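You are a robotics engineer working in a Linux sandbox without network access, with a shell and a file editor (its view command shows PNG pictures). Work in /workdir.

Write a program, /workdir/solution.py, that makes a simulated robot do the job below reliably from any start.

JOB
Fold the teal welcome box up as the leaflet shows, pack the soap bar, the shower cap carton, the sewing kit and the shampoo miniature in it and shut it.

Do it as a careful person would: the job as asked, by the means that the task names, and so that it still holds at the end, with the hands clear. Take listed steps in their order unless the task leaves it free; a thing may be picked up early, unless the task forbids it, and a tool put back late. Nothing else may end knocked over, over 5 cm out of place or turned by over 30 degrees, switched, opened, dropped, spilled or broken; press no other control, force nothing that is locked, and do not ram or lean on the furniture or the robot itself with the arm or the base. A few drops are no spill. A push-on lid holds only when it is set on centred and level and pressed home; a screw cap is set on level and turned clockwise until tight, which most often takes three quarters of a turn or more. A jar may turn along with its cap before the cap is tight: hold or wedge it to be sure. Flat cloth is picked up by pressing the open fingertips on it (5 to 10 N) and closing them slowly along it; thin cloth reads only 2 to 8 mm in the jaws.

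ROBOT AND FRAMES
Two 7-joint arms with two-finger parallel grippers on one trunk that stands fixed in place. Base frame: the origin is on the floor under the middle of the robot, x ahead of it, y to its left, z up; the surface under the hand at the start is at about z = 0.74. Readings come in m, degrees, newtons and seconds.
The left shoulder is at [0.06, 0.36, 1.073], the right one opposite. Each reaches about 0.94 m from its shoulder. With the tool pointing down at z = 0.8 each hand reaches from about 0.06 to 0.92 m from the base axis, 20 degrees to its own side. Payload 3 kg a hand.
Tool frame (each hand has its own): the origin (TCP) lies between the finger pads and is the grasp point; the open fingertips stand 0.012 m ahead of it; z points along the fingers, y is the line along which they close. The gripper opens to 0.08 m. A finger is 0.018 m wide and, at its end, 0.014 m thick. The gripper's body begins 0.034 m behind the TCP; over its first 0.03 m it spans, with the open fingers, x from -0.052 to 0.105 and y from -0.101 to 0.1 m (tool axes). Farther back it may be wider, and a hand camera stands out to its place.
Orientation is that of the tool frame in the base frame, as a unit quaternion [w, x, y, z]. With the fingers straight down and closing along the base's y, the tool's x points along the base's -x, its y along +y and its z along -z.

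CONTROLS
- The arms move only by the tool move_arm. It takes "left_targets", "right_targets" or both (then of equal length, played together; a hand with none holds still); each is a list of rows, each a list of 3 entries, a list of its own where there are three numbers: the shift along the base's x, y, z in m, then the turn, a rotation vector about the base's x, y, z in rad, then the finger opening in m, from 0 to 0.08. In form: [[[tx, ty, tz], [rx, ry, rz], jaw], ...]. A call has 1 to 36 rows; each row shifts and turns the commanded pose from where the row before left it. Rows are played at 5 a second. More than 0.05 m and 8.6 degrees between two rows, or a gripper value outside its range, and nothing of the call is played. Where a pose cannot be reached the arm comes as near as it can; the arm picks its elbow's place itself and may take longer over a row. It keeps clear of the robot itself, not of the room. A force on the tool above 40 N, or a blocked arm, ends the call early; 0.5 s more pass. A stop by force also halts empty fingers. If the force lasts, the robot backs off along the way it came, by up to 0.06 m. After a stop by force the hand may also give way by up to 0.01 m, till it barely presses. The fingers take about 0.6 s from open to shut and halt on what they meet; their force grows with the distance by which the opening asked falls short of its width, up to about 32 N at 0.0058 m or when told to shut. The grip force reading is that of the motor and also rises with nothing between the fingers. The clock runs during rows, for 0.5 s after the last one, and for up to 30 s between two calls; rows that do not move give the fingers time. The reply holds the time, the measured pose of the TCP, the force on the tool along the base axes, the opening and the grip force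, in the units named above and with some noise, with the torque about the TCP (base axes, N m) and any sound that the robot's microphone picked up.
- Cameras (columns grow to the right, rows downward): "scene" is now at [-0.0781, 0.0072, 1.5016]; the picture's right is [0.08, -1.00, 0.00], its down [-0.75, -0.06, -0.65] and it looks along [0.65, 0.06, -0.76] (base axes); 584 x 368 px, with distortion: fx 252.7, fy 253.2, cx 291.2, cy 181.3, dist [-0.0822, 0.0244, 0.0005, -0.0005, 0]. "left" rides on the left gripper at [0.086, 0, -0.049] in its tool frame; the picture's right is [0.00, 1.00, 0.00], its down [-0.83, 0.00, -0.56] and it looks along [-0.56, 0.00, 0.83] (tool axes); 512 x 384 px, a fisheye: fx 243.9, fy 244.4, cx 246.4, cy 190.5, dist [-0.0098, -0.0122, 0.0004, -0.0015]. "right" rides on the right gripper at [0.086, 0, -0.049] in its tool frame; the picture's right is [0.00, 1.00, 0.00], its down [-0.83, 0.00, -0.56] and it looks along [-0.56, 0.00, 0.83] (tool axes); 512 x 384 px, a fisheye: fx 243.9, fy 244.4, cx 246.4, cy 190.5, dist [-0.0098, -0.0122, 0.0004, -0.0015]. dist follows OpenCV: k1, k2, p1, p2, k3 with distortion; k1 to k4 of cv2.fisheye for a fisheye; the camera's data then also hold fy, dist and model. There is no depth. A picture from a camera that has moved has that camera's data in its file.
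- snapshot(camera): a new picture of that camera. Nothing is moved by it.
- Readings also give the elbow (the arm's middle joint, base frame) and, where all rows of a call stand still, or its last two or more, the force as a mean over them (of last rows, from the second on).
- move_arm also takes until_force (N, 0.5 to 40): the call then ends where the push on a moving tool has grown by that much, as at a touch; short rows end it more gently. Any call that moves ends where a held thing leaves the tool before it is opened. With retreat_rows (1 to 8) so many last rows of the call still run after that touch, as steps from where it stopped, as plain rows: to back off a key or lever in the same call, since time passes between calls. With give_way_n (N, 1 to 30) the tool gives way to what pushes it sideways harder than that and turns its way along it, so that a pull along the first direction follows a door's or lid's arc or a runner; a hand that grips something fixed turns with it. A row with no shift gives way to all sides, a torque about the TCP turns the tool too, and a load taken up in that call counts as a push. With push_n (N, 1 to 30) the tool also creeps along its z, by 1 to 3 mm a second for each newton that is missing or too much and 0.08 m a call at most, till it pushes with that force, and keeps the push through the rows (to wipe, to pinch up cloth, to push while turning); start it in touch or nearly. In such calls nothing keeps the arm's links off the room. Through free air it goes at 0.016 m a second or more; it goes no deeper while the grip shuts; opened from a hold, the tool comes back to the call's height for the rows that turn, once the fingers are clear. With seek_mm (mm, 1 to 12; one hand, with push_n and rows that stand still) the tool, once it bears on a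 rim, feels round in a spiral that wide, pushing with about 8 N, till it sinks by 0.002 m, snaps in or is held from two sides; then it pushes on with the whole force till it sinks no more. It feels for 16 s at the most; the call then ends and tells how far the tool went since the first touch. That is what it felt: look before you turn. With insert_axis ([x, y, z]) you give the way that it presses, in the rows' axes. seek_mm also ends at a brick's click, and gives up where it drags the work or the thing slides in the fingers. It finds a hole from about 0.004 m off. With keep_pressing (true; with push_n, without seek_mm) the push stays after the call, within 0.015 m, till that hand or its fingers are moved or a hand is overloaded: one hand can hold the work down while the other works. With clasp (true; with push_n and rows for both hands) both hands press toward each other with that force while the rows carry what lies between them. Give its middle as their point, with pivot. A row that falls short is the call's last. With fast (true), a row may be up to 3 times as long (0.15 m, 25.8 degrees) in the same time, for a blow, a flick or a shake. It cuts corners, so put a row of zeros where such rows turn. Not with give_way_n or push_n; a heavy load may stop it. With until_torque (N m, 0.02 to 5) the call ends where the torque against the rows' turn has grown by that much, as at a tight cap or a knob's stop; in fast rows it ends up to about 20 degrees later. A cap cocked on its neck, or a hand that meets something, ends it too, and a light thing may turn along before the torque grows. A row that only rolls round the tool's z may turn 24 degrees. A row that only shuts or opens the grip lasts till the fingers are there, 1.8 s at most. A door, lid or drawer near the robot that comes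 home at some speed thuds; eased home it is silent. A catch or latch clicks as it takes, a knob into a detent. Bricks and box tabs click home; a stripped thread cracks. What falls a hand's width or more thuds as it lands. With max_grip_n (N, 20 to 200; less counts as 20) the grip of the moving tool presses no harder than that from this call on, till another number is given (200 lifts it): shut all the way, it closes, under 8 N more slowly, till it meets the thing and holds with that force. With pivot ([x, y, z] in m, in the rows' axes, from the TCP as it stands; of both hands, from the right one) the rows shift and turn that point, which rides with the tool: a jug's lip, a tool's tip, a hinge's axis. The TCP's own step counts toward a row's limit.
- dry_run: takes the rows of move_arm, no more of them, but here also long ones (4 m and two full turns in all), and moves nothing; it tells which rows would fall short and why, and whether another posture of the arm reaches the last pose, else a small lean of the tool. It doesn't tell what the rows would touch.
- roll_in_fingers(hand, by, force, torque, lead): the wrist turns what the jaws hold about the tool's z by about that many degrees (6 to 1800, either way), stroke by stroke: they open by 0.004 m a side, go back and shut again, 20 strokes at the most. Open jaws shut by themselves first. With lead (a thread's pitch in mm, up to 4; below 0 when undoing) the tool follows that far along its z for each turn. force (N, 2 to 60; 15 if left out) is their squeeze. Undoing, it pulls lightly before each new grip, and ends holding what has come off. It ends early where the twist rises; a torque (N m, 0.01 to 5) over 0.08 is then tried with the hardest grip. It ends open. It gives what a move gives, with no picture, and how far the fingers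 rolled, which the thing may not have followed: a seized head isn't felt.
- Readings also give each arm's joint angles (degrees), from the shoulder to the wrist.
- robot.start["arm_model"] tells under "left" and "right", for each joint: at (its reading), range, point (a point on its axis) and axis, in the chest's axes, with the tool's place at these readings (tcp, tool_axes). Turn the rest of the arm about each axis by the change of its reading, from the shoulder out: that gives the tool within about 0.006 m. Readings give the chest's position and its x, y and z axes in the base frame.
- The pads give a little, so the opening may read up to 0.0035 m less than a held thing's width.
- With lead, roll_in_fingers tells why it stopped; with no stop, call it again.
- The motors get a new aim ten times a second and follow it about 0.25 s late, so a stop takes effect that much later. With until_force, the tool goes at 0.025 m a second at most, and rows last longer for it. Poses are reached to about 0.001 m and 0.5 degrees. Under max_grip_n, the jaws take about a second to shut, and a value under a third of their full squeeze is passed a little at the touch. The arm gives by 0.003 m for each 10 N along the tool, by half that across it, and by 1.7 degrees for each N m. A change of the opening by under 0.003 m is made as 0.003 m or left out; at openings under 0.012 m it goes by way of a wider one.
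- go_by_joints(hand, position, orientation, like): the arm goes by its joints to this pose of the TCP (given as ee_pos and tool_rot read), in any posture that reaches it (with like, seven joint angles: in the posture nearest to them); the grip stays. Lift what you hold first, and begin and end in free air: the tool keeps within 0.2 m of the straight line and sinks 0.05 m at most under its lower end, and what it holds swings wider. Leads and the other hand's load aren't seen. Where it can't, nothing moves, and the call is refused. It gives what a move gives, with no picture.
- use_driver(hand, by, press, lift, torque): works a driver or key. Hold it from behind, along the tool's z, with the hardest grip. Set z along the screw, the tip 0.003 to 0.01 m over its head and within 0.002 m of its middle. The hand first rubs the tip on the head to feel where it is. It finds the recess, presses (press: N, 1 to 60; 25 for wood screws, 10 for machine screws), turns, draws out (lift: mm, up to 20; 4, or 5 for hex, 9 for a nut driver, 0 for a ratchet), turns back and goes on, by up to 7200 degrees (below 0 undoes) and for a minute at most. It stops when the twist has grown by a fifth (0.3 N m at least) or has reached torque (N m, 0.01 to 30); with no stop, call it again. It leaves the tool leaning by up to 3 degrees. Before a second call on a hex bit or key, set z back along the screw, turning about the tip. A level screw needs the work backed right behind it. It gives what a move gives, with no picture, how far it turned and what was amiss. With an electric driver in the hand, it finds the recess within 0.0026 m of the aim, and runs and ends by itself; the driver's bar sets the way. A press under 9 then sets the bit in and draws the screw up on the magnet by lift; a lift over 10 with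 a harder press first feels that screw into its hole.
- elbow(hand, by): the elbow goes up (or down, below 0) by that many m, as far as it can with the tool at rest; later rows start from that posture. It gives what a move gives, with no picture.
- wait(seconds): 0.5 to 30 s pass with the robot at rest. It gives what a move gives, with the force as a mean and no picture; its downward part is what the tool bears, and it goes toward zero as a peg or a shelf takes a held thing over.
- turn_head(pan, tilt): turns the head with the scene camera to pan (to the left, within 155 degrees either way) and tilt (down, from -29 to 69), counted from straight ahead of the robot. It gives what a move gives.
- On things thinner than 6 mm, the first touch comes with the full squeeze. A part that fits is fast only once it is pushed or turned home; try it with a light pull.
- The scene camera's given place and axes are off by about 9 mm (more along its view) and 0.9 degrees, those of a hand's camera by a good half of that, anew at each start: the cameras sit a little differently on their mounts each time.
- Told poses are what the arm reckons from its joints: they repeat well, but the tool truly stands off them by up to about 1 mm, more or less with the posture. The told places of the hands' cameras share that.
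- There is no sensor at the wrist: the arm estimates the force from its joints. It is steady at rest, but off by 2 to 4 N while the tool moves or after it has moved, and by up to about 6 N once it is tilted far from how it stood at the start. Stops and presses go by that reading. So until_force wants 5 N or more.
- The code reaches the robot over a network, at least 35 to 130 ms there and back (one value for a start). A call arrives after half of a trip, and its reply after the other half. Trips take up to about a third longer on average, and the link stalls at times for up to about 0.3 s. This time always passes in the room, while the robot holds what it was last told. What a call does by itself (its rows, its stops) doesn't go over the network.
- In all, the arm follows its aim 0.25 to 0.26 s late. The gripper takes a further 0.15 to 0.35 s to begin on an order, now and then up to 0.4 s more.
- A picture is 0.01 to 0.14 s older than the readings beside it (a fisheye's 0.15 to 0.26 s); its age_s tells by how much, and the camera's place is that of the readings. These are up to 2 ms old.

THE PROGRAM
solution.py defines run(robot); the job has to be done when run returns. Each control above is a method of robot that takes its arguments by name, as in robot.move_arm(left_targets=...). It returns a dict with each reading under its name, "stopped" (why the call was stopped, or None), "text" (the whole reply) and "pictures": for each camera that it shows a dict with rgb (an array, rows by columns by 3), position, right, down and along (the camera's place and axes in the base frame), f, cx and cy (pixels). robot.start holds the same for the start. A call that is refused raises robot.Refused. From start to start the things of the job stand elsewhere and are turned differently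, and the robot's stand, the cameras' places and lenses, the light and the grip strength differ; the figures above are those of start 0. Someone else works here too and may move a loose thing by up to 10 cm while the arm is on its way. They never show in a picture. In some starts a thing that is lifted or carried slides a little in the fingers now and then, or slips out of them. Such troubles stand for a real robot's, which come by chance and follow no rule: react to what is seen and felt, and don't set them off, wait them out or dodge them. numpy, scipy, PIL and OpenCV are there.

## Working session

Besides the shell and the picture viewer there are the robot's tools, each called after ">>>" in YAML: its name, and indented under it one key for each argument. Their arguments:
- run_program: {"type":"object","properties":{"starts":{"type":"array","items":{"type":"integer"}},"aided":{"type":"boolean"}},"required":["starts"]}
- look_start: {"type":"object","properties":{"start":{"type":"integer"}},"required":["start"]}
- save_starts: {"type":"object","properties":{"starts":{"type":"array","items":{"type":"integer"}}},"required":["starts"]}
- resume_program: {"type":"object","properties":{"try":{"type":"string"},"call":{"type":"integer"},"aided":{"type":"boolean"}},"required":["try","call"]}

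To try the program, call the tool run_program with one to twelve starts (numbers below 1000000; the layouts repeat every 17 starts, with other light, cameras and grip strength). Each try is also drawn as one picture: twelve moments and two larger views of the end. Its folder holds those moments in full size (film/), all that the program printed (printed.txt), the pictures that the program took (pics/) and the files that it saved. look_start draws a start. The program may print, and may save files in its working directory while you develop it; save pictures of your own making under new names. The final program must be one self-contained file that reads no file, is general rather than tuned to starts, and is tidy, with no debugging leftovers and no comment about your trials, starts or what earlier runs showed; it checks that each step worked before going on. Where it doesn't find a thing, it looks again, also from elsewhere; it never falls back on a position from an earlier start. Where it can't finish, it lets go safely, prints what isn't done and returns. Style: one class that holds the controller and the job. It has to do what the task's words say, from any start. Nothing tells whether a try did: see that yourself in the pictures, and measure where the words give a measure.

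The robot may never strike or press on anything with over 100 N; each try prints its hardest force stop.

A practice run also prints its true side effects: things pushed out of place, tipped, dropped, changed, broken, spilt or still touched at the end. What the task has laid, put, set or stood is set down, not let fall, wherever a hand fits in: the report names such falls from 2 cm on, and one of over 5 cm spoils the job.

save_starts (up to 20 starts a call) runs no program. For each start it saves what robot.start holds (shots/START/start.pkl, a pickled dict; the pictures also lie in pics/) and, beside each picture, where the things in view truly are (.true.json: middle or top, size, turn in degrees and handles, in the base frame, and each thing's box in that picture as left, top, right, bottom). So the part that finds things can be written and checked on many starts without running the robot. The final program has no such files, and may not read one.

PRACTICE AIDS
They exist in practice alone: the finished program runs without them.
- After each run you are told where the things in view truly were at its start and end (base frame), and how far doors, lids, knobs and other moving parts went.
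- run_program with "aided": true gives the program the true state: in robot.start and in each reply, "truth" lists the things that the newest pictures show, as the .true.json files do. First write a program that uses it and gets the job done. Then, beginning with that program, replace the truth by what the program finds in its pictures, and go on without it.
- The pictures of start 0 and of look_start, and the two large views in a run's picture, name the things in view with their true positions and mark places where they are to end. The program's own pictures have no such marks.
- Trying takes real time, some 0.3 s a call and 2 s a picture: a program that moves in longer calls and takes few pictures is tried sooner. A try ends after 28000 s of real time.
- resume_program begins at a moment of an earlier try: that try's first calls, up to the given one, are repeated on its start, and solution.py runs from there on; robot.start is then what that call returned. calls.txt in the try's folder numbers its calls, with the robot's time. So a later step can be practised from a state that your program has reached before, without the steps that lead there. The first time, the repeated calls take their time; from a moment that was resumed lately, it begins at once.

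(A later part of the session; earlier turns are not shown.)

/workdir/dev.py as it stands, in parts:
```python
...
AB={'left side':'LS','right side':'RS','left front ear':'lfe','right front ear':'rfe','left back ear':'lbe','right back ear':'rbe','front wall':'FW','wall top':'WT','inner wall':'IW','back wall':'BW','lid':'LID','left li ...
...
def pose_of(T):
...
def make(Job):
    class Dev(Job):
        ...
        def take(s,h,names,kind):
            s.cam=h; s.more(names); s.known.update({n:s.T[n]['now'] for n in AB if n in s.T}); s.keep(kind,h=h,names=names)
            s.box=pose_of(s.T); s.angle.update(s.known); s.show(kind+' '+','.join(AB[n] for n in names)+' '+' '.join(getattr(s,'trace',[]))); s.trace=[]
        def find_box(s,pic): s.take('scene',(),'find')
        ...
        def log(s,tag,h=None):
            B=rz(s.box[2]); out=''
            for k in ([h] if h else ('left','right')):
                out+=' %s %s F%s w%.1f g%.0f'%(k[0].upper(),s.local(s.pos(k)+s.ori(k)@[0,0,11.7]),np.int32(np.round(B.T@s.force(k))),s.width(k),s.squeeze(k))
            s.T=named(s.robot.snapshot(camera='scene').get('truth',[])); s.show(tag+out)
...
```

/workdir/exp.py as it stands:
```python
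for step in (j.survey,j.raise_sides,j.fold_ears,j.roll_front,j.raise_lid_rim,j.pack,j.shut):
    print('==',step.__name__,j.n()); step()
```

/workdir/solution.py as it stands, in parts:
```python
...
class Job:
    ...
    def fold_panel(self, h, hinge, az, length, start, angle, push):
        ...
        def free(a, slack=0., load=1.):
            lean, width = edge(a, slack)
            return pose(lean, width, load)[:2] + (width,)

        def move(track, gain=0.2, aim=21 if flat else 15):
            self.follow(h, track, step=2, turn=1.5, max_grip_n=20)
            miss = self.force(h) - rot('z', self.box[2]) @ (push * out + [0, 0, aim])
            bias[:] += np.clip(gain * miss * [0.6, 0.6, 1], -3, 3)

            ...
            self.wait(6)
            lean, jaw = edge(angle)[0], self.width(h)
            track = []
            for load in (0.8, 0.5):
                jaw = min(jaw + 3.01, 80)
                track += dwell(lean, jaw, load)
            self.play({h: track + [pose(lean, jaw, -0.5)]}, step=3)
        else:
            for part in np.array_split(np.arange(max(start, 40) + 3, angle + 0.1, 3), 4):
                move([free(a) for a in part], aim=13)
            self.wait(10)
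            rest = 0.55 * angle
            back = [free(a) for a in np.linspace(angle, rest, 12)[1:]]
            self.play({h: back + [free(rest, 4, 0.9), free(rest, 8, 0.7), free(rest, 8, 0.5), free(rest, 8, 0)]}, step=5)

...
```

>>> run_program:
  starts: [9,13,3,6,16,1]
  aided: true

```text
start 9: the program ran to its end; ended at 487 s after 231 calls; force stops 0; side effects: welcome box inner is still touched; picture: runs/076_start9/film.png
truly, at the start (base frame, m): teal welcome box middle [0.556, -0.142, 0.741], turned -161.0 degrees; soap bar middle [0.689, 0.364, 0.752], turned -16.0 degrees; teal welcome box inside top [0.556, -0.143, 0.743], turned -161.0 degrees; shower cap carton middle [0.778, 0.333, 0.752], turned -25.0 degrees; sewing kit middle [0.662, 0.285, 0.752], turned -23.0 degrees; shampoo miniature middle [0.748, 0.254, 0.752], turned -14.0 degrees; teal welcome box back wall middle [0.582, -0.217, 0.741], turned to -0.0 degrees (shut 90.0, open 0.0); teal welcome box left side middle [0.666, -0.103, 0.741], turned to 0.0 degrees (shut 90.0, open 0.0); teal welcome box front wall middle [0.53, -0.066, 0.741], turned to -0.0 degrees (shut 90.0, open 0.0); teal welcome box left back ear middle [0.692, -0.178, 0.741], turned to 0.0 degrees (shut 90.0, open 0.0); teal welcome box lid middle [0.606, -0.287, 0.741], turned to -0.0 degrees (shut 90.0, open 0.0); teal welcome box right side middle [0.445, -0.18, 0.741], turned to 0.0 degrees (shut 90.0, open 0.0); teal welcome box right back ear middle [0.471, -0.255, 0.741], turned to 0.0 degrees (shut 90.0, open 0.0); teal welcome box wall top middle [0.522, -0.044, 0.741], turned to 0.0 degrees (shut 90.0, open 0.0); teal welcome box left lid wing middle [0.708, -0.255, 0.741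], turned to 0.0 degrees (shut 90.0, open 0.0); teal welcome box left front ear middle [0.64, -0.026, 0.741], turned to -0.0 degrees (shut 90.0, open 0.0)
truly, at the end (base frame, m): teal welcome box middle [0.541, -0.19, 0.742], turned -160.0 degrees; teal welcome box inside top [0.541, -0.192, 0.743], turned -160.0 degrees; shower cap carton middle [0.778, 0.333, 0.752], turned -25.0 degrees; sewing kit middle [0.662, 0.285, 0.752], turned -23.0 degrees; shampoo miniature middle [0.748, 0.254, 0.752], turned -14.0 degrees; teal welcome box inner wall middle [0.498, -0.071, 0.741], turned to 0.2 degrees (shut 90.0, open 0.0); teal welcome box wall top middle [0.506, -0.093, 0.741], turned to -0.2 degrees (shut 90.0, open 0.0); teal welcome box front wall middle [0.514, -0.115, 0.742], turned to -0.0 degrees (shut 90.0, open 0.0); teal welcome box left front ear middle [0.612, -0.078, 0.761], turned to -13.7 degrees (shut 90.0, open 0.0); teal welcome box right front ear middle [0.411, -0.154, 0.761], turned to -30.4 degrees (shut 90.0, open 0.0); teal welcome box right side middle [0.449, -0.223, 0.762], turned to 87.7 degrees (shut 90.0, open 0.0); teal welcome box left side middle [0.634, -0.156, 0.762], turned to 82.1 degrees (shut 90.0, open 0.0); teal welcome box right back ear middle [0.491, -0.269, 0.763], turned to 85.8 degrees (shut 90.0, open 0.0); teal welcome box lid middle [0.593, -0.335, 0.742], turned to 0.0 degrees (shut 90.0, open 0.0); teal welcome box right lid wing middle [0.494, -0.374, 0.742], turned to 0.0 degrees (shut 90.0, open 0.0); teal welcome box back wall middle [0.568, -0.265, 0.742], turned to -0.0 degrees (shut 90.0, open 0.0)
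truly, parts that move: teal welcome box back wall turns from 90 (shut) to 0 (open) degrees: -0 at the start, -0 to 0.1 on the way, -0 at the end; teal welcome box left side turns from 90 (shut) to 0 (open) degrees: 0 at the start, 0 to 147.7 on the way, 82.1 at the end; teal welcome box front wall turns from 90 (shut) to 0 (open) degrees: -0 at the start, -0 to 0.1 on the way, -0 at the end; teal welcome box left back ear turns from 90 (shut) to 0 (open) degrees: 0 at the start, -33.1 to 154.6 on the way, 92.1 at the end; teal welcome box lid turns from 90 (shut) to 0 (open) degrees: -0 at the start, -0.1 to -0 on the way, 0 at the end; teal welcome box right side turns from 90 (shut) to 0 (open) degrees: 0 at the start, 0 to 153.7 on the way, 87.7 at the end; teal welcome box right back ear turns from 90 (shut) to 0 (open) degrees: 0 at the start, -56.6 to 144.6 on the way, 85.8 at the end; teal welcome box wall top turns from 90 (shut) to 0 (open) degrees: 0 at the start, -0.2 to 0 on the way, -0.2 at the end

start 13: the program ran to its end; ended at 468 s after 224 calls; force stops 0; side effects: welcome box inner is still touched; picture: runs/076_start13/film.png
truly, at the start (base frame, m): teal welcome box middle [0.553, -0.326, 0.741], turned -31.0 degrees; soap bar middle [0.668, 0.08, 0.752], turned -127.0 degrees; teal welcome box inside top [0.553, -0.325, 0.743], turned -31.0 degrees; shower cap carton middle [0.608, 0.008, 0.752], turned -136.0 degrees; sewing kit middle [0.604, 0.134, 0.752], turned -134.0 degrees; shampoo miniature middle [0.544, 0.064, 0.752], turned -125.0 degrees; teal welcome box back wall middle [0.593, -0.258, 0.741], turned to -0.0 degrees (shut 90.0, open 0.0); teal welcome box left side middle [0.452, -0.267,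 0.741], turned to 0.0 degrees (shut 90.0, open 0.0); teal welcome box left back ear middle [0.492, -0.199, 0.741], turned to 0.0 degrees (shut 90.0, open 0.0); teal welcome box front wall middle [0.512, -0.395, 0.741], turned to -0.0 degrees (shut 90.0, open 0.0); teal welcome box wall top middle [0.5, -0.416, 0.741], turned to 0.0 degrees (shut 90.0, open 0.0); teal welcome box lid middle [0.631, -0.194, 0.741], turned to -0.0 degrees (shut 90.0, open 0.0); teal welcome box left front ear middle [0.41, -0.337, 0.741], turned to -0.0 degrees (shut 90.0, open 0.0); teal welcome box right side middle [0.653, -0.386, 0.741], turned to 0.0 degrees (shut 90.0, open 0.0); teal welcome box inner wall middle [0.488, -0.436, 0.741], turned to 0.0 degrees (shut 90.0, open 0.0); teal welcome box left lid wing middle [0.54, -0.137, 0.741], turned to 0.0 degrees (shut 90.0, open 0.0)
truly, at the end (base frame, m): teal welcome box middle [0.52, -0.206, 0.742], turned -160.0 degrees; soap bar middle [0.668, 0.08, 0.752], turned -127.0 degrees; teal welcome box inside top [0.52, -0.207, 0.743], turned -160.0 degrees; shower cap carton middle [0.608, 0.008, 0.752], turned -136.0 degrees; sewing kit middle [0.604, 0.134, 0.752], turned -134.0 degrees; shampoo miniature middle [0.544, 0.064, 0.752], turned -125.0 degrees; teal welcome box inner wall middle [0.476, -0.086, 0.741], turned to 0.2 degrees (shut 90.0, open 0.0); teal welcome box wall top middle [0.484, -0.108, 0.741], turned to -0.2 degrees (shut 90.0, open 0.0); teal welcome box front wall middle [0.492, -0.131, 0.742], turned to -0.0 degrees (shut 90.0, open 0.0); teal welcome box right front ear middle [0.392, -0.167, 0.761], turned to -18.3 degrees (shut 90.0, open 0.0); teal welcome box left front ear middle [0.594,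 -0.094, 0.761], turned to -22.2 degrees (shut 90.0, open 0.0); teal welcome box right side middle [0.427, -0.239, 0.762], turned to 85.3 degrees (shut 90.0, open 0.0); teal welcome box left side middle [0.612, -0.172, 0.762], turned to 84.1 degrees (shut 90.0, open 0.0); teal welcome box lid middle [0.573, -0.35, 0.742], turned to 0.0 degrees (shut 90.0, open 0.0); teal welcome box right back ear middle [0.469, -0.285, 0.764], turned to 85.4 degrees (shut 90.0, open 0.0); teal welcome box back wall middle [0.547, -0.28, 0.742], turned to 0.0 degrees (shut 90.0, open 0.0)
truly, parts that move: teal welcome box back wall turns from 90 (shut) to 0 (open) degrees: -0 at the start, -0.1 to 0.1 on the way, 0 at the end; teal welcome box left side turns from 90 (shut) to 0 (open) degrees: 0 at the start, 0 to 150.9 on the way, 84.1 at the end; teal welcome box left back ear turns from 90 (shut) to 0 (open) degrees: 0 at the start, -46.3 to 156.7 on the way, 93.5 at the end; teal welcome box front wall turns from 90 (shut) to 0 (open) degrees: -0 at the start, -0 to 0.1 on the way, -0 at the end; teal welcome box wall top turns from 90 (shut) to 0 (open) degrees: 0 at the start, -0.2 to 0 on the way, -0.2 at the end; teal welcome box lid turns from 90 (shut) to 0 (open) degrees: -0 at the start, -0 to -0 on the way, 0 at the end; teal welcome box left front ear turns from 90 (shut) to 0 (open) degrees: -0 at the start, -46.3 to 0.1 on the way, -22.2 at the end; teal welcome box right side turns from 90 (shut) to 0 (open) degrees: 0 at the start, 0 to 148.6 on the way, 85.3 at the end

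start 3: the program ran to its end; ended at 507 s after 242 calls; force stops 0; side effects: welcome box inner is still touched; picture: runs/076_start3/film.png
truly, at the start (base frame, m): teal welcome box middle [0.417, -0.181, 0.741], turned 89.0 degrees; soap bar middle [0.442, 0.247, 0.752], turned 32.0 degrees; teal welcome box inside top [0.416, -0.181, 0.743], turned 89.0 degrees; shower cap carton middle [0.525, 0.292, 0.752], turned 23.0 degrees; sewing kit middle [0.483, 0.173, 0.752], turned 25.0 degrees; shampoo miniature middle [0.564, 0.217, 0.752], turned 34.0 degrees; amenity tray middle [0.504, 0.232, 0.745], turned 28.0 degrees; teal welcome box inner wall middle [0.544, -0.184, 0.741], turned to 0.0 degrees (shut 90.0, open 0.0); teal welcome box wall top middle [0.521, -0.183, 0.741], turned to 0.0 degrees (shut 90.0, open 0.0); teal welcome box front wall middle [0.497, -0.183, 0.741], turned to 0.0 degrees (shut 90.0, open 0.0); teal welcome box left front ear middle [0.497, -0.3, 0.741], turned to 0.0 degrees (shut 90.0, open 0.0); teal welcome box right front ear middle [0.501, -0.066, 0.741], turned to 0.0 degrees (shut 90.0, open 0.0); teal welcome box left side middle [0.415, -0.298, 0.741], turned to -0.0 degrees (shut 90.0, open 0.0); box leaflet middle [0.847, -0.099, 0.873], turned -100.0 degrees; teal welcome box right side middle [0.42, -0.064, 0.741], turned to -0.0 degrees (shut 90.0, open 0.0); teal welcome box back wall middle [0.338, -0.18, 0.741], turned to 0.0 degrees (shut 90.0, open 0.0)
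truly, at the end (base frame, m): teal welcome box middle [0.516, -0.196, 0.742], turned -160.0 degrees; soap bar middle [0.442, 0.247, 0.752], turned 32.0 degrees; teal welcome box inside top [0.516, -0.198, 0.743], turned -160.0 degrees; sewing kit middle [0.483, 0.173, 0.752], turned 25.0 degrees; teal welcome box inner wall middle [0.472, -0.077, 0.741], turned to 0.2 degrees (shut 90.0, open 0.0); teal welcome box wall top middle [0.48, -0.099, 0.741], turned to -0.2 degrees (shut 90.0, open 0.0); teal welcome box front wall middle [0.488, -0.121, 0.742], turned to 0.0 degrees (shut 90.0, open 0.0); teal welcome box right front ear middle [0.39, -0.156, 0.761], turned to -13.5 degrees (shut 90.0, open 0.0); teal welcome box left front ear middle [0.587, -0.084, 0.761], turned to -13.2 degrees (shut 90.0, open 0.0); teal welcome box right side middle [0.424, -0.23, 0.762], turned to 85.6 degrees (shut 90.0, open 0.0); teal welcome box left side middle [0.609, -0.162, 0.762], turned to 82.0 degrees (shut 90.0, open 0.0); teal welcome box lid middle [0.569, -0.341, 0.741], turned to 0.0 degrees (shut 90.0, open 0.0); teal welcome box right back ear middle [0.465, -0.276, 0.764], turned to 85.6 degrees (shut 90.0, open 0.0); teal welcome box back wall middle [0.543, -0.271, 0.742], turned to -0.0 degrees (shut 90.0, open 0.0); teal welcome box right lid wing middle [0.469, -0.38, 0.742], turned to 0.0 degrees (shut 90.0, open 0.0); teal welcome box lid flap middle [0.593, -0.407, 0.741], turned to -0.0 degrees (shut 90.0, open 0.0)
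truly, parts that move: teal welcome box inner wall turns from 90 (shut) to 0 (open) degrees: 0 at the start, 0 to 0.2 on the way, 0.2 at the end; teal welcome box wall top turns from 90 (shut) to 0 (open) degrees: 0 at the start, -0.2 to 0 on the way, -0.2 at the end; teal welcome box front wall turns from 90 (shut) to 0 (open) degrees: 0 at the start, 0 to 0.2 on the way, 0 at the end; teal welcome box left front ear turns from 90 (shut) to 0 (open) degrees: 0 at the start, -28.8 to 0.2 on the way, -13.2 at the end; teal welcome box right front ear turns from 90 (shut) to 0 (open) degrees: 0 at the start, -32.3 to 0 on the way, -13.5 at the end; teal welcome box left side turns from 90 (shut) to 0 (open) degrees: -0 at the start, -0 to 146.7 on the way, 82 at the end; teal welcome box right side turns from 90 (shut) to 0 (open) degrees: -0 at the start, -0 to 147.5 on the way, 85.6 at the end; teal welcome box back wall turns from 90 (shut) to 0 (open) degrees: 0 at the start, 0 to 0.1 on the way, -0 at the end

start 6: the program ran to its end; ended at 492 s after 235 calls; force stops 0; side effects: welcome box inner is still touched; picture: runs/076_start6/film.png
truly, at the start (base frame, m): teal welcome box middle [0.572, -0.337, 0.741], turned -147.0 degrees; soap bar middle [0.609, 0.032, 0.752], turned -156.0 degrees; teal welcome box inside top [0.573, -0.338, 0.743], turned -147.0 degrees; shower cap carton middle [0.521, -0.001, 0.752], turned -165.0 degrees; sewing kit middle [0.58, 0.111, 0.752], turned -163.0 degrees; shampoo miniature middle [0.493, 0.08, 0.752], turned -154.0 degrees; teal welcome box right back ear middle [0.516, -0.466, 0.741], turned to 0.0 degrees (shut 90.0, open 0.0); teal welcome box right side middle [0.473, -0.4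, 0.741], turned to 0.0 degrees (shut 90.0, open 0.0); teal welcome box back wall middle [0.615, -0.404, 0.741], turned to -0.0 degrees (shut 90.0, open 0.0); teal welcome box right lid wing middle [0.566, -0.527, 0.741], turned to 0.0 degrees (shut 90.0, open 0.0); teal welcome box right front ear middle [0.43, -0.331, 0.741], turned to -0.0 degrees (shut 90.0, open 0.0); teal welcome box lid middle [0.655, -0.467, 0.741], turned to -0.0 degrees (shut 90.0, open 0.0); teal welcome box front wall middle [0.529, -0.27, 0.741], turned to -0.0 degrees (shut 90.0, open 0.0); teal welcome box wall top middle [0.516, -0.25, 0.741], turned to 0.0 degrees (shut 90.0, open 0.0); teal welcome box inner wall middle [0.503, -0.23, 0.741], turned to 0.0 degrees (shut 90.0, open 0.0); teal welcome box lid flap middle [0.693, -0.526, 0.741], turned to -0.0 degrees (shut 90.0, open 0.0)
truly, at the end (base frame, m): teal welcome box middle [0.54, -0.236, 0.742], turned -160.0 degrees; soap bar middle [0.609, 0.032, 0.752], turned -156.0 degrees; teal welcome box inside top [0.541, -0.237, 0.743], turned -160.0 degrees; shower cap carton middle [0.521, -0.001, 0.752], turned -165.0 degrees; sewing kit middle [0.58, 0.111, 0.752], turned -163.0 degrees; shampoo miniature middle [0.493, 0.08, 0.752], turned -154.0 degrees; teal welcome box inner wall middle [0.497, -0.116, 0.741], turned to 0.2 degrees (shut 90.0, open 0.0); teal welcome box wall top middle [0.505, -0.138, 0.741], turned to -0.2 degrees (shut 90.0, open 0.0); teal welcome box front wall middle [0.513, -0.161, 0.742], turned to -0.0 degrees (shut 90.0, open 0.0); teal welcome box right front ear middle [0.411, -0.199, 0.761], turned to -26.8 degrees (shut 90.0, open 0.0); teal welcome box left front ear middle [0.617,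 -0.124, 0.761], turned to -27.5 degrees (shut 90.0, open 0.0); teal welcome box right side middle [0.449, -0.269, 0.762], turned to 86.7 degrees (shut 90.0, open 0.0); teal welcome box left side middle [0.633, -0.202, 0.762], turned to 83.9 degrees (shut 90.0, open 0.0); teal welcome box lid middle [0.593, -0.38, 0.742], turned to 0.0 degrees (shut 90.0, open 0.0); teal welcome box right back ear middle [0.49, -0.315, 0.763], turned to 86.5 degrees (shut 90.0, open 0.0); teal welcome box back wall middle [0.568, -0.31, 0.742], turned to -0.0 degrees (shut 90.0, open 0.0)
truly, parts that move: teal welcome box right back ear turns from 90 (shut) to 0 (open) degrees: 0 at the start, -53.7 to 146.1 on the way, 86.5 at the end; teal welcome box right side turns from 90 (shut) to 0 (open) degrees: 0 at the start, 0 to 153 on the way, 86.7 at the end; teal welcome box back wall turns from 90 (shut) to 0 (open) degrees: -0 at the start, -0.1 to -0 on the way, -0 at the end; teal welcome box right lid wing turns from 90 (shut) to 0 (open) degrees: 0 at the start, 0 to 0 on the way, 0 at the end; teal welcome box right front ear turns from 90 (shut) to 0 (open) degrees: -0 at the start, -53.8 to 0.4 on the way, -26.8 at the end; teal welcome box lid turns from 90 (shut) to 0 (open) degrees: -0 at the start, -0 to 0.1 on the way, 0 at the end; teal welcome box front wall turns from 90 (shut) to 0 (open) degrees: -0 at the start, -0 to 0.2 on the way, -0 at the end; teal welcome box wall top turns from 90 (shut) to 0 (open) degrees: 0 at the start, -0.2 to 0 on the way, -0.2 at the end

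start 16: the program ran to its end; ended at 523 s after 251 calls; force stops 0; side effects: welcome box inner is still touched; picture: runs/076_start16/film.png
truly, at the start (base frame, m): teal welcome box middle [0.417, -0.292, 0.741], turned -151.0 degrees; soap bar middle [0.509, 0.055, 0.752], turned 101.0 degrees; teal welcome box inside top [0.418, -0.293, 0.743], turned -151.0 degrees; shower cap carton middle [0.496, 0.148, 0.752], turned 92.0 degrees; sewing kit middle [0.592, 0.066, 0.752], turned 94.0 degrees; shampoo miniature middle [0.581, 0.157, 0.752], turned 103.0 degrees; teal welcome box left side middle [0.52, -0.235, 0.741], turned to 0.0 degrees (shut 90.0, open 0.0); teal welcome box left back ear middle [0.558, -0.304, 0.741], turned to 0.0 degrees (shut 90.0, open 0.0); amenity tray middle [0.545, 0.107, 0.745], turned 97.0 degrees; teal welcome box left front ear middle [0.48, -0.164, 0.741], turned to -0.0 degrees (shut 90.0, open 0.0); teal welcome box left lid wing middle [0.587, -0.377, 0.741], turned to 0.0 degrees (shut 90.0, open 0.0); teal welcome box back wall middle [0.456, -0.362, 0.741], turned to -0.0 degrees (shut 90.0, open 0.0); teal welcome box front wall middle [0.378, -0.222, 0.741], turned to -0.0 degrees (shut 90.0, open 0.0); teal welcome box wall top middle [0.367, -0.201, 0.741], turned to 0.0 degrees (shut 90.0, open 0.0); teal welcome box lid middle [0.493, -0.427, 0.741], turned to -0.0 degrees (shut 90.0, open 0.0); box leaflet middle [0.842, -0.21, 0.873], turned -101.0 degrees
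truly, at the end (base frame, m): teal welcome box middle [0.508, -0.203, 0.742], turned -160.0 degrees; soap bar middle [0.509, 0.055, 0.752], turned 101.0 degrees; teal welcome box inside top [0.508, -0.204, 0.743], turned -160.0 degrees; shower cap carton middle [0.496, 0.148, 0.752], turned 92.0 degrees; sewing kit middle [0.592, 0.066, 0.752], turned 94.0 degrees; shampoo miniature middle [0.581, 0.157, 0.752], turned 103.0 degrees; teal welcome box inner wall middle [0.464, -0.083, 0.741], turned to 0.2 degrees (shut 90.0, open 0.0); teal welcome box wall top middle [0.472, -0.105, 0.741], turned to -0.2 degrees (shut 90.0, open 0.0); teal welcome box front wall middle [0.48, -0.128, 0.742], turned to -0.0 degrees (shut 90.0, open 0.0); teal welcome box left front ear middle [0.579, -0.091, 0.761], turned to -14.1 degrees (shut 90.0, open 0.0); teal welcome box right front ear middle [0.377, -0.167, 0.761], turned to -30.2 degrees (shut 90.0, open 0.0); teal welcome box right side middle [0.416, -0.236, 0.762], turned to 87.3 degrees (shut 90.0, open 0.0); teal welcome box left side middle [0.6, -0.169, 0.762], turned to 83.6 degrees (shut 90.0, open 0.0); teal welcome box lid middle [0.56, -0.348, 0.742], turned to 0.0 degrees (shut 90.0, open 0.0); teal welcome box right back ear middle [0.458, -0.282, 0.763], turned to 85.4 degrees (shut 90.0, open 0.0); teal welcome box back wall middle [0.535, -0.277, 0.742], turned to -0.0 degrees (shut 90.0, open 0.0)
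truly, parts that move: teal welcome box left side turns from 90 (shut) to 0 (open) degrees: 0 at the start, 0 to 147.5 on the way, 83.6 at the end; teal welcome box left back ear turns from 90 (shut) to 0 (open) degrees: 0 at the start, -32.7 to 155 on the way, 92.4 at the end; teal welcome box left front ear turns from 90 (shut) to 0 (open) degrees: -0 at the start, -32.7 to -0 on the way, -14.1 at the end; teal welcome box left lid wing turns from 90 (shut) to 0 (open) degrees: 0 at the start, 0 to 0 on the way, 0 at the end; teal welcome box back wall turns from 90 (shut) to 0 (open) degrees: -0 at the start, -0 to 0.1 on the way, -0 at the end; teal welcome box front wall turns from 90 (shut) to 0 (open) degrees: -0 at the start, -0 to 0.1 on the way, -0 at the end; teal welcome box wall top turns from 90 (shut) to 0 (open) degrees: 0 at the start, -0.2 to 0 on the way, -0.2 at the end; teal welcome box lid turns from 90 (shut) to 0 (open) degrees: -0 at the start, -0 to -0 on the way, 0 at the end

start 1: the program ran to its end; ended at 489 s after 234 calls; force stops 1, the hardest at 40 N; side effects: welcome box inner is still touched; picture: runs/076_start1/film.png
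truly, at the start (base frame, m): teal welcome box middle [0.646, -0.239, 0.741], turned 21.0 degrees; soap bar middle [0.66, 0.212, 0.752], turned 107.0 degrees; teal welcome box inside top [0.646, -0.238, 0.743], turned 21.0 degrees; shower cap carton middle [0.639, 0.303, 0.752], turned 98.0 degrees; sewing kit middle [0.742, 0.231, 0.752], turned 100.0 degrees; shampoo miniature middle [0.722, 0.321, 0.752], turned 109.0 degrees; teal welcome box back wall middle [0.618, -0.165, 0.741], turned to -0.0 degrees (shut 90.0, open 0.0); teal welcome box lid middle [0.591, -0.095, 0.741], turned to -0.0 degrees (shut 90.0, open 0.0); teal welcome box left back ear middle [0.509, -0.207, 0.741], turned to 0.0 degrees (shut 90.0, open 0.0); teal welcome box right back ear middle [0.727, -0.124, 0.741], turned to 0.0 degrees (shut 90.0, open 0.0); teal welcome box left lid wing middle [0.49, -0.131, 0.741], turned to 0.0 degrees (shut 90.0, open 0.0); teal welcome box right lid wing middle [0.69, -0.055, 0.741], turned to 0.0 degrees (shut 90.0, open 0.0); teal welcome box lid flap middle [0.566, -0.03, 0.741], turned to -0.0 degrees (shut 90.0, open 0.0); teal welcome box left side middle [0.537, -0.281, 0.741], turned to 0.0 degrees (shut 90.0, open 0.0); teal welcome box right side middle [0.756, -0.198, 0.741], turned to 0.0 degrees (shut 90.0, open 0.0); teal welcome box front wall middle [0.675, -0.314, 0.741], turned to -0.0 degrees (shut 90.0, open 0.0)
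truly, at the end (base frame, m): teal welcome box middle [0.54, -0.19, 0.742], turned -160.0 degrees; soap bar middle [0.66, 0.212, 0.752], turned 107.0 degrees; teal welcome box inside top [0.54, -0.191, 0.743], turned -160.0 degrees; sewing kit middle [0.742, 0.231, 0.752], turned 100.0 degrees; shampoo miniature middle [0.722, 0.321, 0.752], turned 109.0 degrees; teal welcome box inner wall middle [0.496, -0.071, 0.741], turned to 0.2 degrees (shut 90.0, open 0.0); teal welcome box wall top middle [0.504, -0.093, 0.741], turned to -0.2 degrees (shut 90.0, open 0.0); teal welcome box front wall middle [0.512, -0.115, 0.742], turned to -0.0 degrees (shut 90.0, open 0.0); teal welcome box right front ear middle [0.415, -0.149, 0.761], turned to -9.4 degrees (shut 90.0, open 0.0); teal welcome box left front ear middle [0.608, -0.078, 0.761], turned to -7.7 degrees (shut 90.0, open 0.0); teal welcome box right side middle [0.447, -0.224, 0.762], turned to 83.3 degrees (shut 90.0, open 0.0); teal welcome box right back ear middle [0.489, -0.27, 0.764], turned to 84.8 degrees (shut 90.0, open 0.0); teal welcome box left side middle [0.633, -0.155, 0.762], turned to 81.1 degrees (shut 90.0, open 0.0); teal welcome box lid middle [0.593, -0.335, 0.742], turned to 0.0 degrees (shut 90.0, open 0.0); teal welcome box right lid wing middle [0.493, -0.374, 0.742], turned to 0.0 degrees (shut 90.0, open 0.0); teal welcome box back wall middle [0.567, -0.265, 0.742], turned to -0.0 degrees (shut 90.0, open 0.0)
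truly, parts that move: teal welcome box back wall turns from 90 (shut) to 0 (open) degrees: -0 at the start, -0 to 0.1 on the way, -0 at the end; teal welcome box lid turns from 90 (shut) to 0 (open) degrees: -0 at the start, -0 to -0 on the way, 0 at the end; teal welcome box left back ear turns from 90 (shut) to 0 (open) degrees: 0 at the start, -23.6 to 155.5 on the way, 92.7 at the end; teal welcome box right back ear turns from 90 (shut) to 0 (open) degrees: 0 at the start, -24.7 to 143 on the way, 84.8 at the end; teal welcome box left lid wing turns from 90 (shut) to 0 (open) degrees: 0 at the start, 0 to 0 on the way, 0 at the end; teal welcome box right lid wing turns from 90 (shut) to 0 (open) degrees: 0 at the start, 0 to 0 on the way, 0 at the end; teal welcome box lid flap turns from 90 (shut) to 0 (open) degrees: -0 at the start, -0 to -0 on the way, 0 at the end; teal welcome box left side turns from 90 (shut) to 0 (open) degrees: 0 at the start, 0 to 146.3 on the way, 81.1 at the end
```

```bash
cd /workdir; for s in 9 13 3 6 16 1; do echo "--- $s $(stat -c %y runs/076_start$s/solution.py | cut -c12-19)"; grep -E "locate|!|Error|end|slipped|stopped" runs/076_start$s/log.txt | cut -c1-130; done; head -30 /tmp/top.log | cut -c1-90
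```

```text
--- 9 15:19:02
#37 locate LS 6 5 12 11 10 8 7 5 | 552,-143,-161 LS=14
#61 locate LS 2 7 6 4 1 7 | 551,-143,-161 LS=58
#75 locate LS  | 547,-145,-161 LS=88 lfe=-14 lbe=-14
#86 locate LS,RS  | 580,-190,-160 
#109 locate RS 8 7 6 6 14 12 11 9 | 584,-189,-160 RS=13
#135 locate RS 6 5 3 1 10 8 | 598,-185,-161 RS=32
#155 locate RS 3 2 | 601,-183,-161 RS=91 rfe=-30 rbe=-30
#166 locate LS,RS  | 541,-190,-160 RS=90
#205 locate lbe,rbe  | 541,-190,-160 LS=84 RS=88 rbe=86
#218 locate lbe  | 541,-190,-160 
#231 locate lbe  | 541,-190,-160 LS=82
RuntimeError('the left back ear does not stay in') [('<module>', 2), ('fold_ears', 582)]
end #231 487.1 real 616
--- 13 15:19:03
#37 locate RS 5 16 15 13 12 10 8 5 | 548,-324,-31 RS=14
#61 locate RS 3 1 10 6 3 1 | 546,-321,-31 RS=58
#75 locate RS  | 541,-318,-32 RS=88 rfe=-18 rbe=-18
#87 locate LS,RS  | 520,-209,-160 
#110 locate LS 8 6 5 16 14 12 10 7 | 515,-210,-159 LS=13
#134 locate LS 2 9 6 4 1 7 | 512,-211,-159 LS=56
#148 locate LS  | 508,-213,-159 LS=90 lfe=-22 lbe=-22
#159 locate LS,RS  | 520,-205,-160 
#198 locate lbe,rbe  | 520,-206,-160 LS=87 RS=85 rbe=85
#211 locate lbe  | 520,-206,-160 LS=85
#224 locate lbe  | 520,-206,-160 
RuntimeError('the left back ear does not stay in') [('<module>', 2), ('fold_ears', 582)]
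end #224 467.9 real 619
--- 3 15:18:43
   posture #35 ['set_panel', 'locate', 'view'] right [ 19. -13.  11. 163.   5.  30.  26.] room 11 [ 19. -14.  12. 164.   5.  30.  
#37 locate RS 9 8 8 6 15 12 10 8 | 417,-186,89 RS=13
   posture #59 ['set_panel', 'locate', 'view'] right [ 19. -14.  11. 164.   5.  30.  25.] room 10 [ 19. -14.  11. 164.   5.  30.  
#61 locate RS 3 5 3 2 7 4 | 418,-197,89 RS=50
   posture #73 ['set_panel', 'locate', 'view'] right [ 18. -14.  11. 164.   6.  30.  24.] room 10 [ 17. -14.  12. 164.   6.  30.  
#75 locate RS  | 418,-204,90 RS=88 rfe=-14 rbe=-14
#87 locate LS,RS  | 510,-196,-160 
#110 locate LS 5 16 14 13 12 9 7 5 | 506,-197,-160 LS=14
#136 locate LS 2 9 6 4 3 8 | 486,-207,-159 LS=35
   ! #148 right hand out of reach, approached as far as the arm can: row 8 (row 8: joint 6 at its end (1 is at the shoulder); shor
left side: the right hand was stopped
#152 locate LS 2 | 463,-221,-157 LS=62
#166 locate LS  | 458,-223,-157 LS=87 lfe=-13 lbe=-13
#177 locate LS,RS  | 516,-196,-160 
#216 locate lbe,rbe  | 516,-196,-160 LS=84 RS=86 rbe=86
#229 locate lbe  | 516,-196,-160 
#242 locate lbe  | 516,-196,-160 LS=82
RuntimeError('the left back ear does not stay in') [('<module>', 2), ('fold_ears', 582)]
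end #242 506.5 real 673
--- 6 15:18:43
#39 locate LS 10 9 9 9 7 7 6 9 | 569,-340,-147 LS=15
#65 locate LS 5 4 2 7 6 4 | 556,-351,-146 LS=33
#85 locate LS 2 4 | 553,-353,-145 LS=91 lfe=-28 lbe=-28
#96 locate LS,RS  | 536,-250,-160 
#119 locate RS 5 9 9 8 7 7 5 11 | 541,-248,-160 RS=13
#145 locate RS 5 4 3 8 6 5 | 542,-247,-160 RS=56
#159 locate RS  | 545,-247,-161 RS=91 rfe=-27 rbe=-27
#170 locate LS,RS  | 540,-235,-160 
#209 locate lbe,rbe  | 540,-236,-160 LS=86 RS=87 rbe=86
#222 locate lbe  | 540,-236,-160 
#235 locate lbe  | 540,-236,-160 LS=84
RuntimeError('the left back ear does not stay in') [('<module>', 2), ('fold_ears', 582)]
end #235 491.2 real 632
--- 16 15:18:41
left side: the edge slipped off the pad
   posture #30 ['set_panel', 'locate', 'view'] right [-48. -50.  73. 165.  63.  56. -31.] room 9 [-46. -47.  72. 166.  60.  53. -2
#32 locate LS 8 7 7 5 0 | 413,-295,-151 LS=2
   posture #53 ['set_panel', 'locate', 'view'] right [-48. -53.  74. 166.  65.  58. -32.] room 8 [-50. -57.  76. 166.  68.  61. -3
#55 locate LS 6 5 13 12 10 10 7 5 | 410,-297,-150 LS=16
   posture #76 ['set_panel', 'locate', 'view'] right [-48. -54.  74. 166.  65.  58. -32.] room 8 [-49. -57.  75. 166.  67.  61. -3
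#78 locate LS 6 4 2 6 3 | 392,-311,-149 LS=43
   ! #85 right hand out of reach, approached as far as the arm can: row 8 (row 8: joint 6 at its end (1 is at the shoulder); short
left side: the right hand was stopped
   posture #87 ['set_panel', 'locate', 'view'] right [-53. -50.  73. 165.  63.  56. -36.] room 9 [-53. -49.  73. 166.  62.  54. -3
#89 locate LS  | 366,-333,-147 LS=47
   ! #96 right hand out of reach, approached as far as the arm can: row 2 (row 2: joint 6 at its end (1 is at the shoulder); short
left side: the right hand was stopped
   posture #98 ['set_panel', 'locate', 'view'] right [-59. -49.  73. 165.  62.  55. -41.] room 9 [-57. -46.  71. 166.  60.  52. -3
#100 locate LS  | 348,-351,-145 LS=49
   posture #112 ['set_panel', 'locate', 'view'] right [-13. -13.  11. 163.   5.  30.  -7.] room 11 [-13. -13.  11. 163.   5.  30. 
#114 locate LS  | 345,-354,-144 LS=88 lfe=-14 lbe=-14
#125 locate LS,RS  | 500,-204,-160 
#148 locate RS 8 7 7 6 13 12 10 8 | 503,-203,-160 RS=13
#172 locate RS 1 8 6 4 3 6 | 505,-203,-160 RS=56
#186 locate RS  | 508,-203,-160 RS=91 rfe=-30 rbe=-30
#225 locate lbe,rbe  | 508,-203,-160 LS=84 RS=87 rbe=85
#238 locate lbe  | 508,-203,-160 
#251 locate lbe  | 508,-203,-160 
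RuntimeError('the left back ear does not stay in') [('<module>', 2), ('fold_ears', 582)]
end #251 523.1 real 685
--- 1 15:18:44
#39 locate RS 6 5 13 12 11 9 7 6 | 639,-242,20 RS=13
#63 locate RS 2 6 5 2 7 4 | 637,-244,21 RS=54
#77 locate RS  | 630,-246,20 RS=86 rbe=-9
#89 locate LS,RS  | 541,-190,-160 rfe=-9
#114 locate LS 13 11 11 10 8 8 5 11 | 536,-192,-160 LS=14
   ! #133 stopped in row 5 (right hand): the force on the tool passed its limit at 40 N (the readings are from after the stop); th
left side: the right hand was stopped
#137 locate LS 5 2 3 7 5 3 | 520,-200,-159 LS=27
#158 locate LS 4 2 6 | 514,-204,-159 LS=87 lfe=-8 lbe=-8
#169 locate LS,RS  | 539,-190,-160 
#208 locate lbe,rbe  | 540,-190,-160 LS=83 RS=83 rbe=85
#221 locate lbe  | 540,-190,-160 
#234 locate lbe  | 540,-190,-160 LS=81
RuntimeError('the left back ear does not stay in') [('<module>', 2), ('fold_ears', 582)]
end #234 488.4 real 664
15:17:54
%Cpu(s):  0.0 us,  0.0 sy,  0.0 ni,100.0 id,  0.0 wa,  0.0 hi,  0.0 si,  0.0 st 
    1 root      10 -10   65336  13368  10036 S   0.0   0.3   1:02.03 process_a+
    2 root      20   0       0      0      0 S   0.0   0.0   0:00.01 kthreadd
    3 root      20   0       0      0      0 S   0.0   0.0   0:00.00 pool_work+
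    4 root       0 -20       0      0      0 I   0.0   0.0   0:00.00 kworker/R+
15:19:54
%Cpu(s):  0.0 us,  2.4 sy,  0.0 ni, 97.6 id,  0.0 wa,  0.0 hi,  0.0 si,  0.0 st 
    1 root      10 -10   72916  19308  10036 S   5.0   0.5   1:02.72 process_a+
 7616 agent     20   0   18972  15276   8748 S   5.0   0.4   0:00.25 python3.13
 7619 agent     20   0  408388  98716  49032 S   5.0   2.4   0:00.75 python3.13
 7624 agent     20   0   19012  15304   8752 S   5.0   0.4   0:00.22 python3.13
15:21:54
%Cpu(s):  2.3 us,  2.3 sy,  0.0 ni, 95.3 id,  0.0 wa,  0.0 hi,  0.0 si,  0.0 st 
    1 root      10 -10   73044  19440  10036 S   0.0   0.5   1:03.29 process_a+
    2 root      20   0       0      0      0 S   0.0   0.0   0:00.01 kthreadd
    3 root      20   0       0      0      0 S   0.0   0.0   0:00.00 pool_work+
    4 root       0 -20       0      0      0 I   0.0   0.0   0:00.00 kworker/R+
15:23:54
%Cpu(s):  2.4 us,  2.4 sy,  0.0 ni, 95.2 id,  0.0 wa,  0.0 hi,  0.0 si,  0.0 st 
    1 root      10 -10   72512  18908  10036 S   0.0   0.5   1:03.89 process_a+
    2 root      20   0       0      0      0 S   0.0   0.0   0:00.01 kthreadd
    3 root      20   0       0      0      0 S   0.0   0.0   0:00.00 pool_work+
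    4 root       0 -20       0      0      0 I   0.0   0.0   0:00.00 kworker/R+
15:25:55
%Cpu(s):  2.5 us,  0.0 sy,  0.0 ni, 97.5 id,  0.0 wa,  0.0 hi,  0.0 si,  0.0 st 
    1 root      10 -10   72472  18888  10036 S   0.0   0.5   1:04.55 process_a+
    2 root      20   0       0      0      0 S   0.0   0.0   0:00.01 kthreadd
    3 root      20   0       0      0      0 S   0.0   0.0   0:00.00 pool_work+
    4 root       0 -20       0      0      0 I   0.0   0.0   0:00.00 kworker/R+
```

```bash
cd /workdir; pkill -f 'sleep 120'; pkill -f top.log; python - <<'E'
s=open('/workdir/solution.py').read()
s=s.replace("""                move([free(a) for a in part], aim=13)
""","""                move([free(a) for a in part])
                self.log('free %.0f %s' % (part[-1], bias), h)
""")
s=s.replace("def move(track, gain=0.2, aim=21 if flat else 15):","def move(track, gain=0.2):")
s=s.replace("(push * out + [0, 0, aim])","(push * out + [0, 0, 21 if flat else 18])")
s=s.replace("""            for part in np.array_split(""","""            self.log('pinched %s %.1f' % (bias, crease), h)
            for part in np.array_split(""")
open('/workdir/solution.py','w').write(s)
s=open('/workdir/dev.py').read()
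s=s.replace("s.box=pose_of(s.T); s.angle.update(s.known);","""s.box=pose_of(s.T); s.angle.update({n:s.T[n]['now'] for n in AB if n in s.T})
            for n in names:
                if n not in s.T: s.angle[n]=86 if 'ear' in n or len(names)!=2 and s.angle[n]>5 else s.angle[n] if len(names)==2 else 14; print('   unseen',n)
            pass;""")
open('/workdir/dev.py','w').write(s)
E
timeout 500 python fake.py 9 | tail -2
```

```text
end #571 0.0 real 3
```

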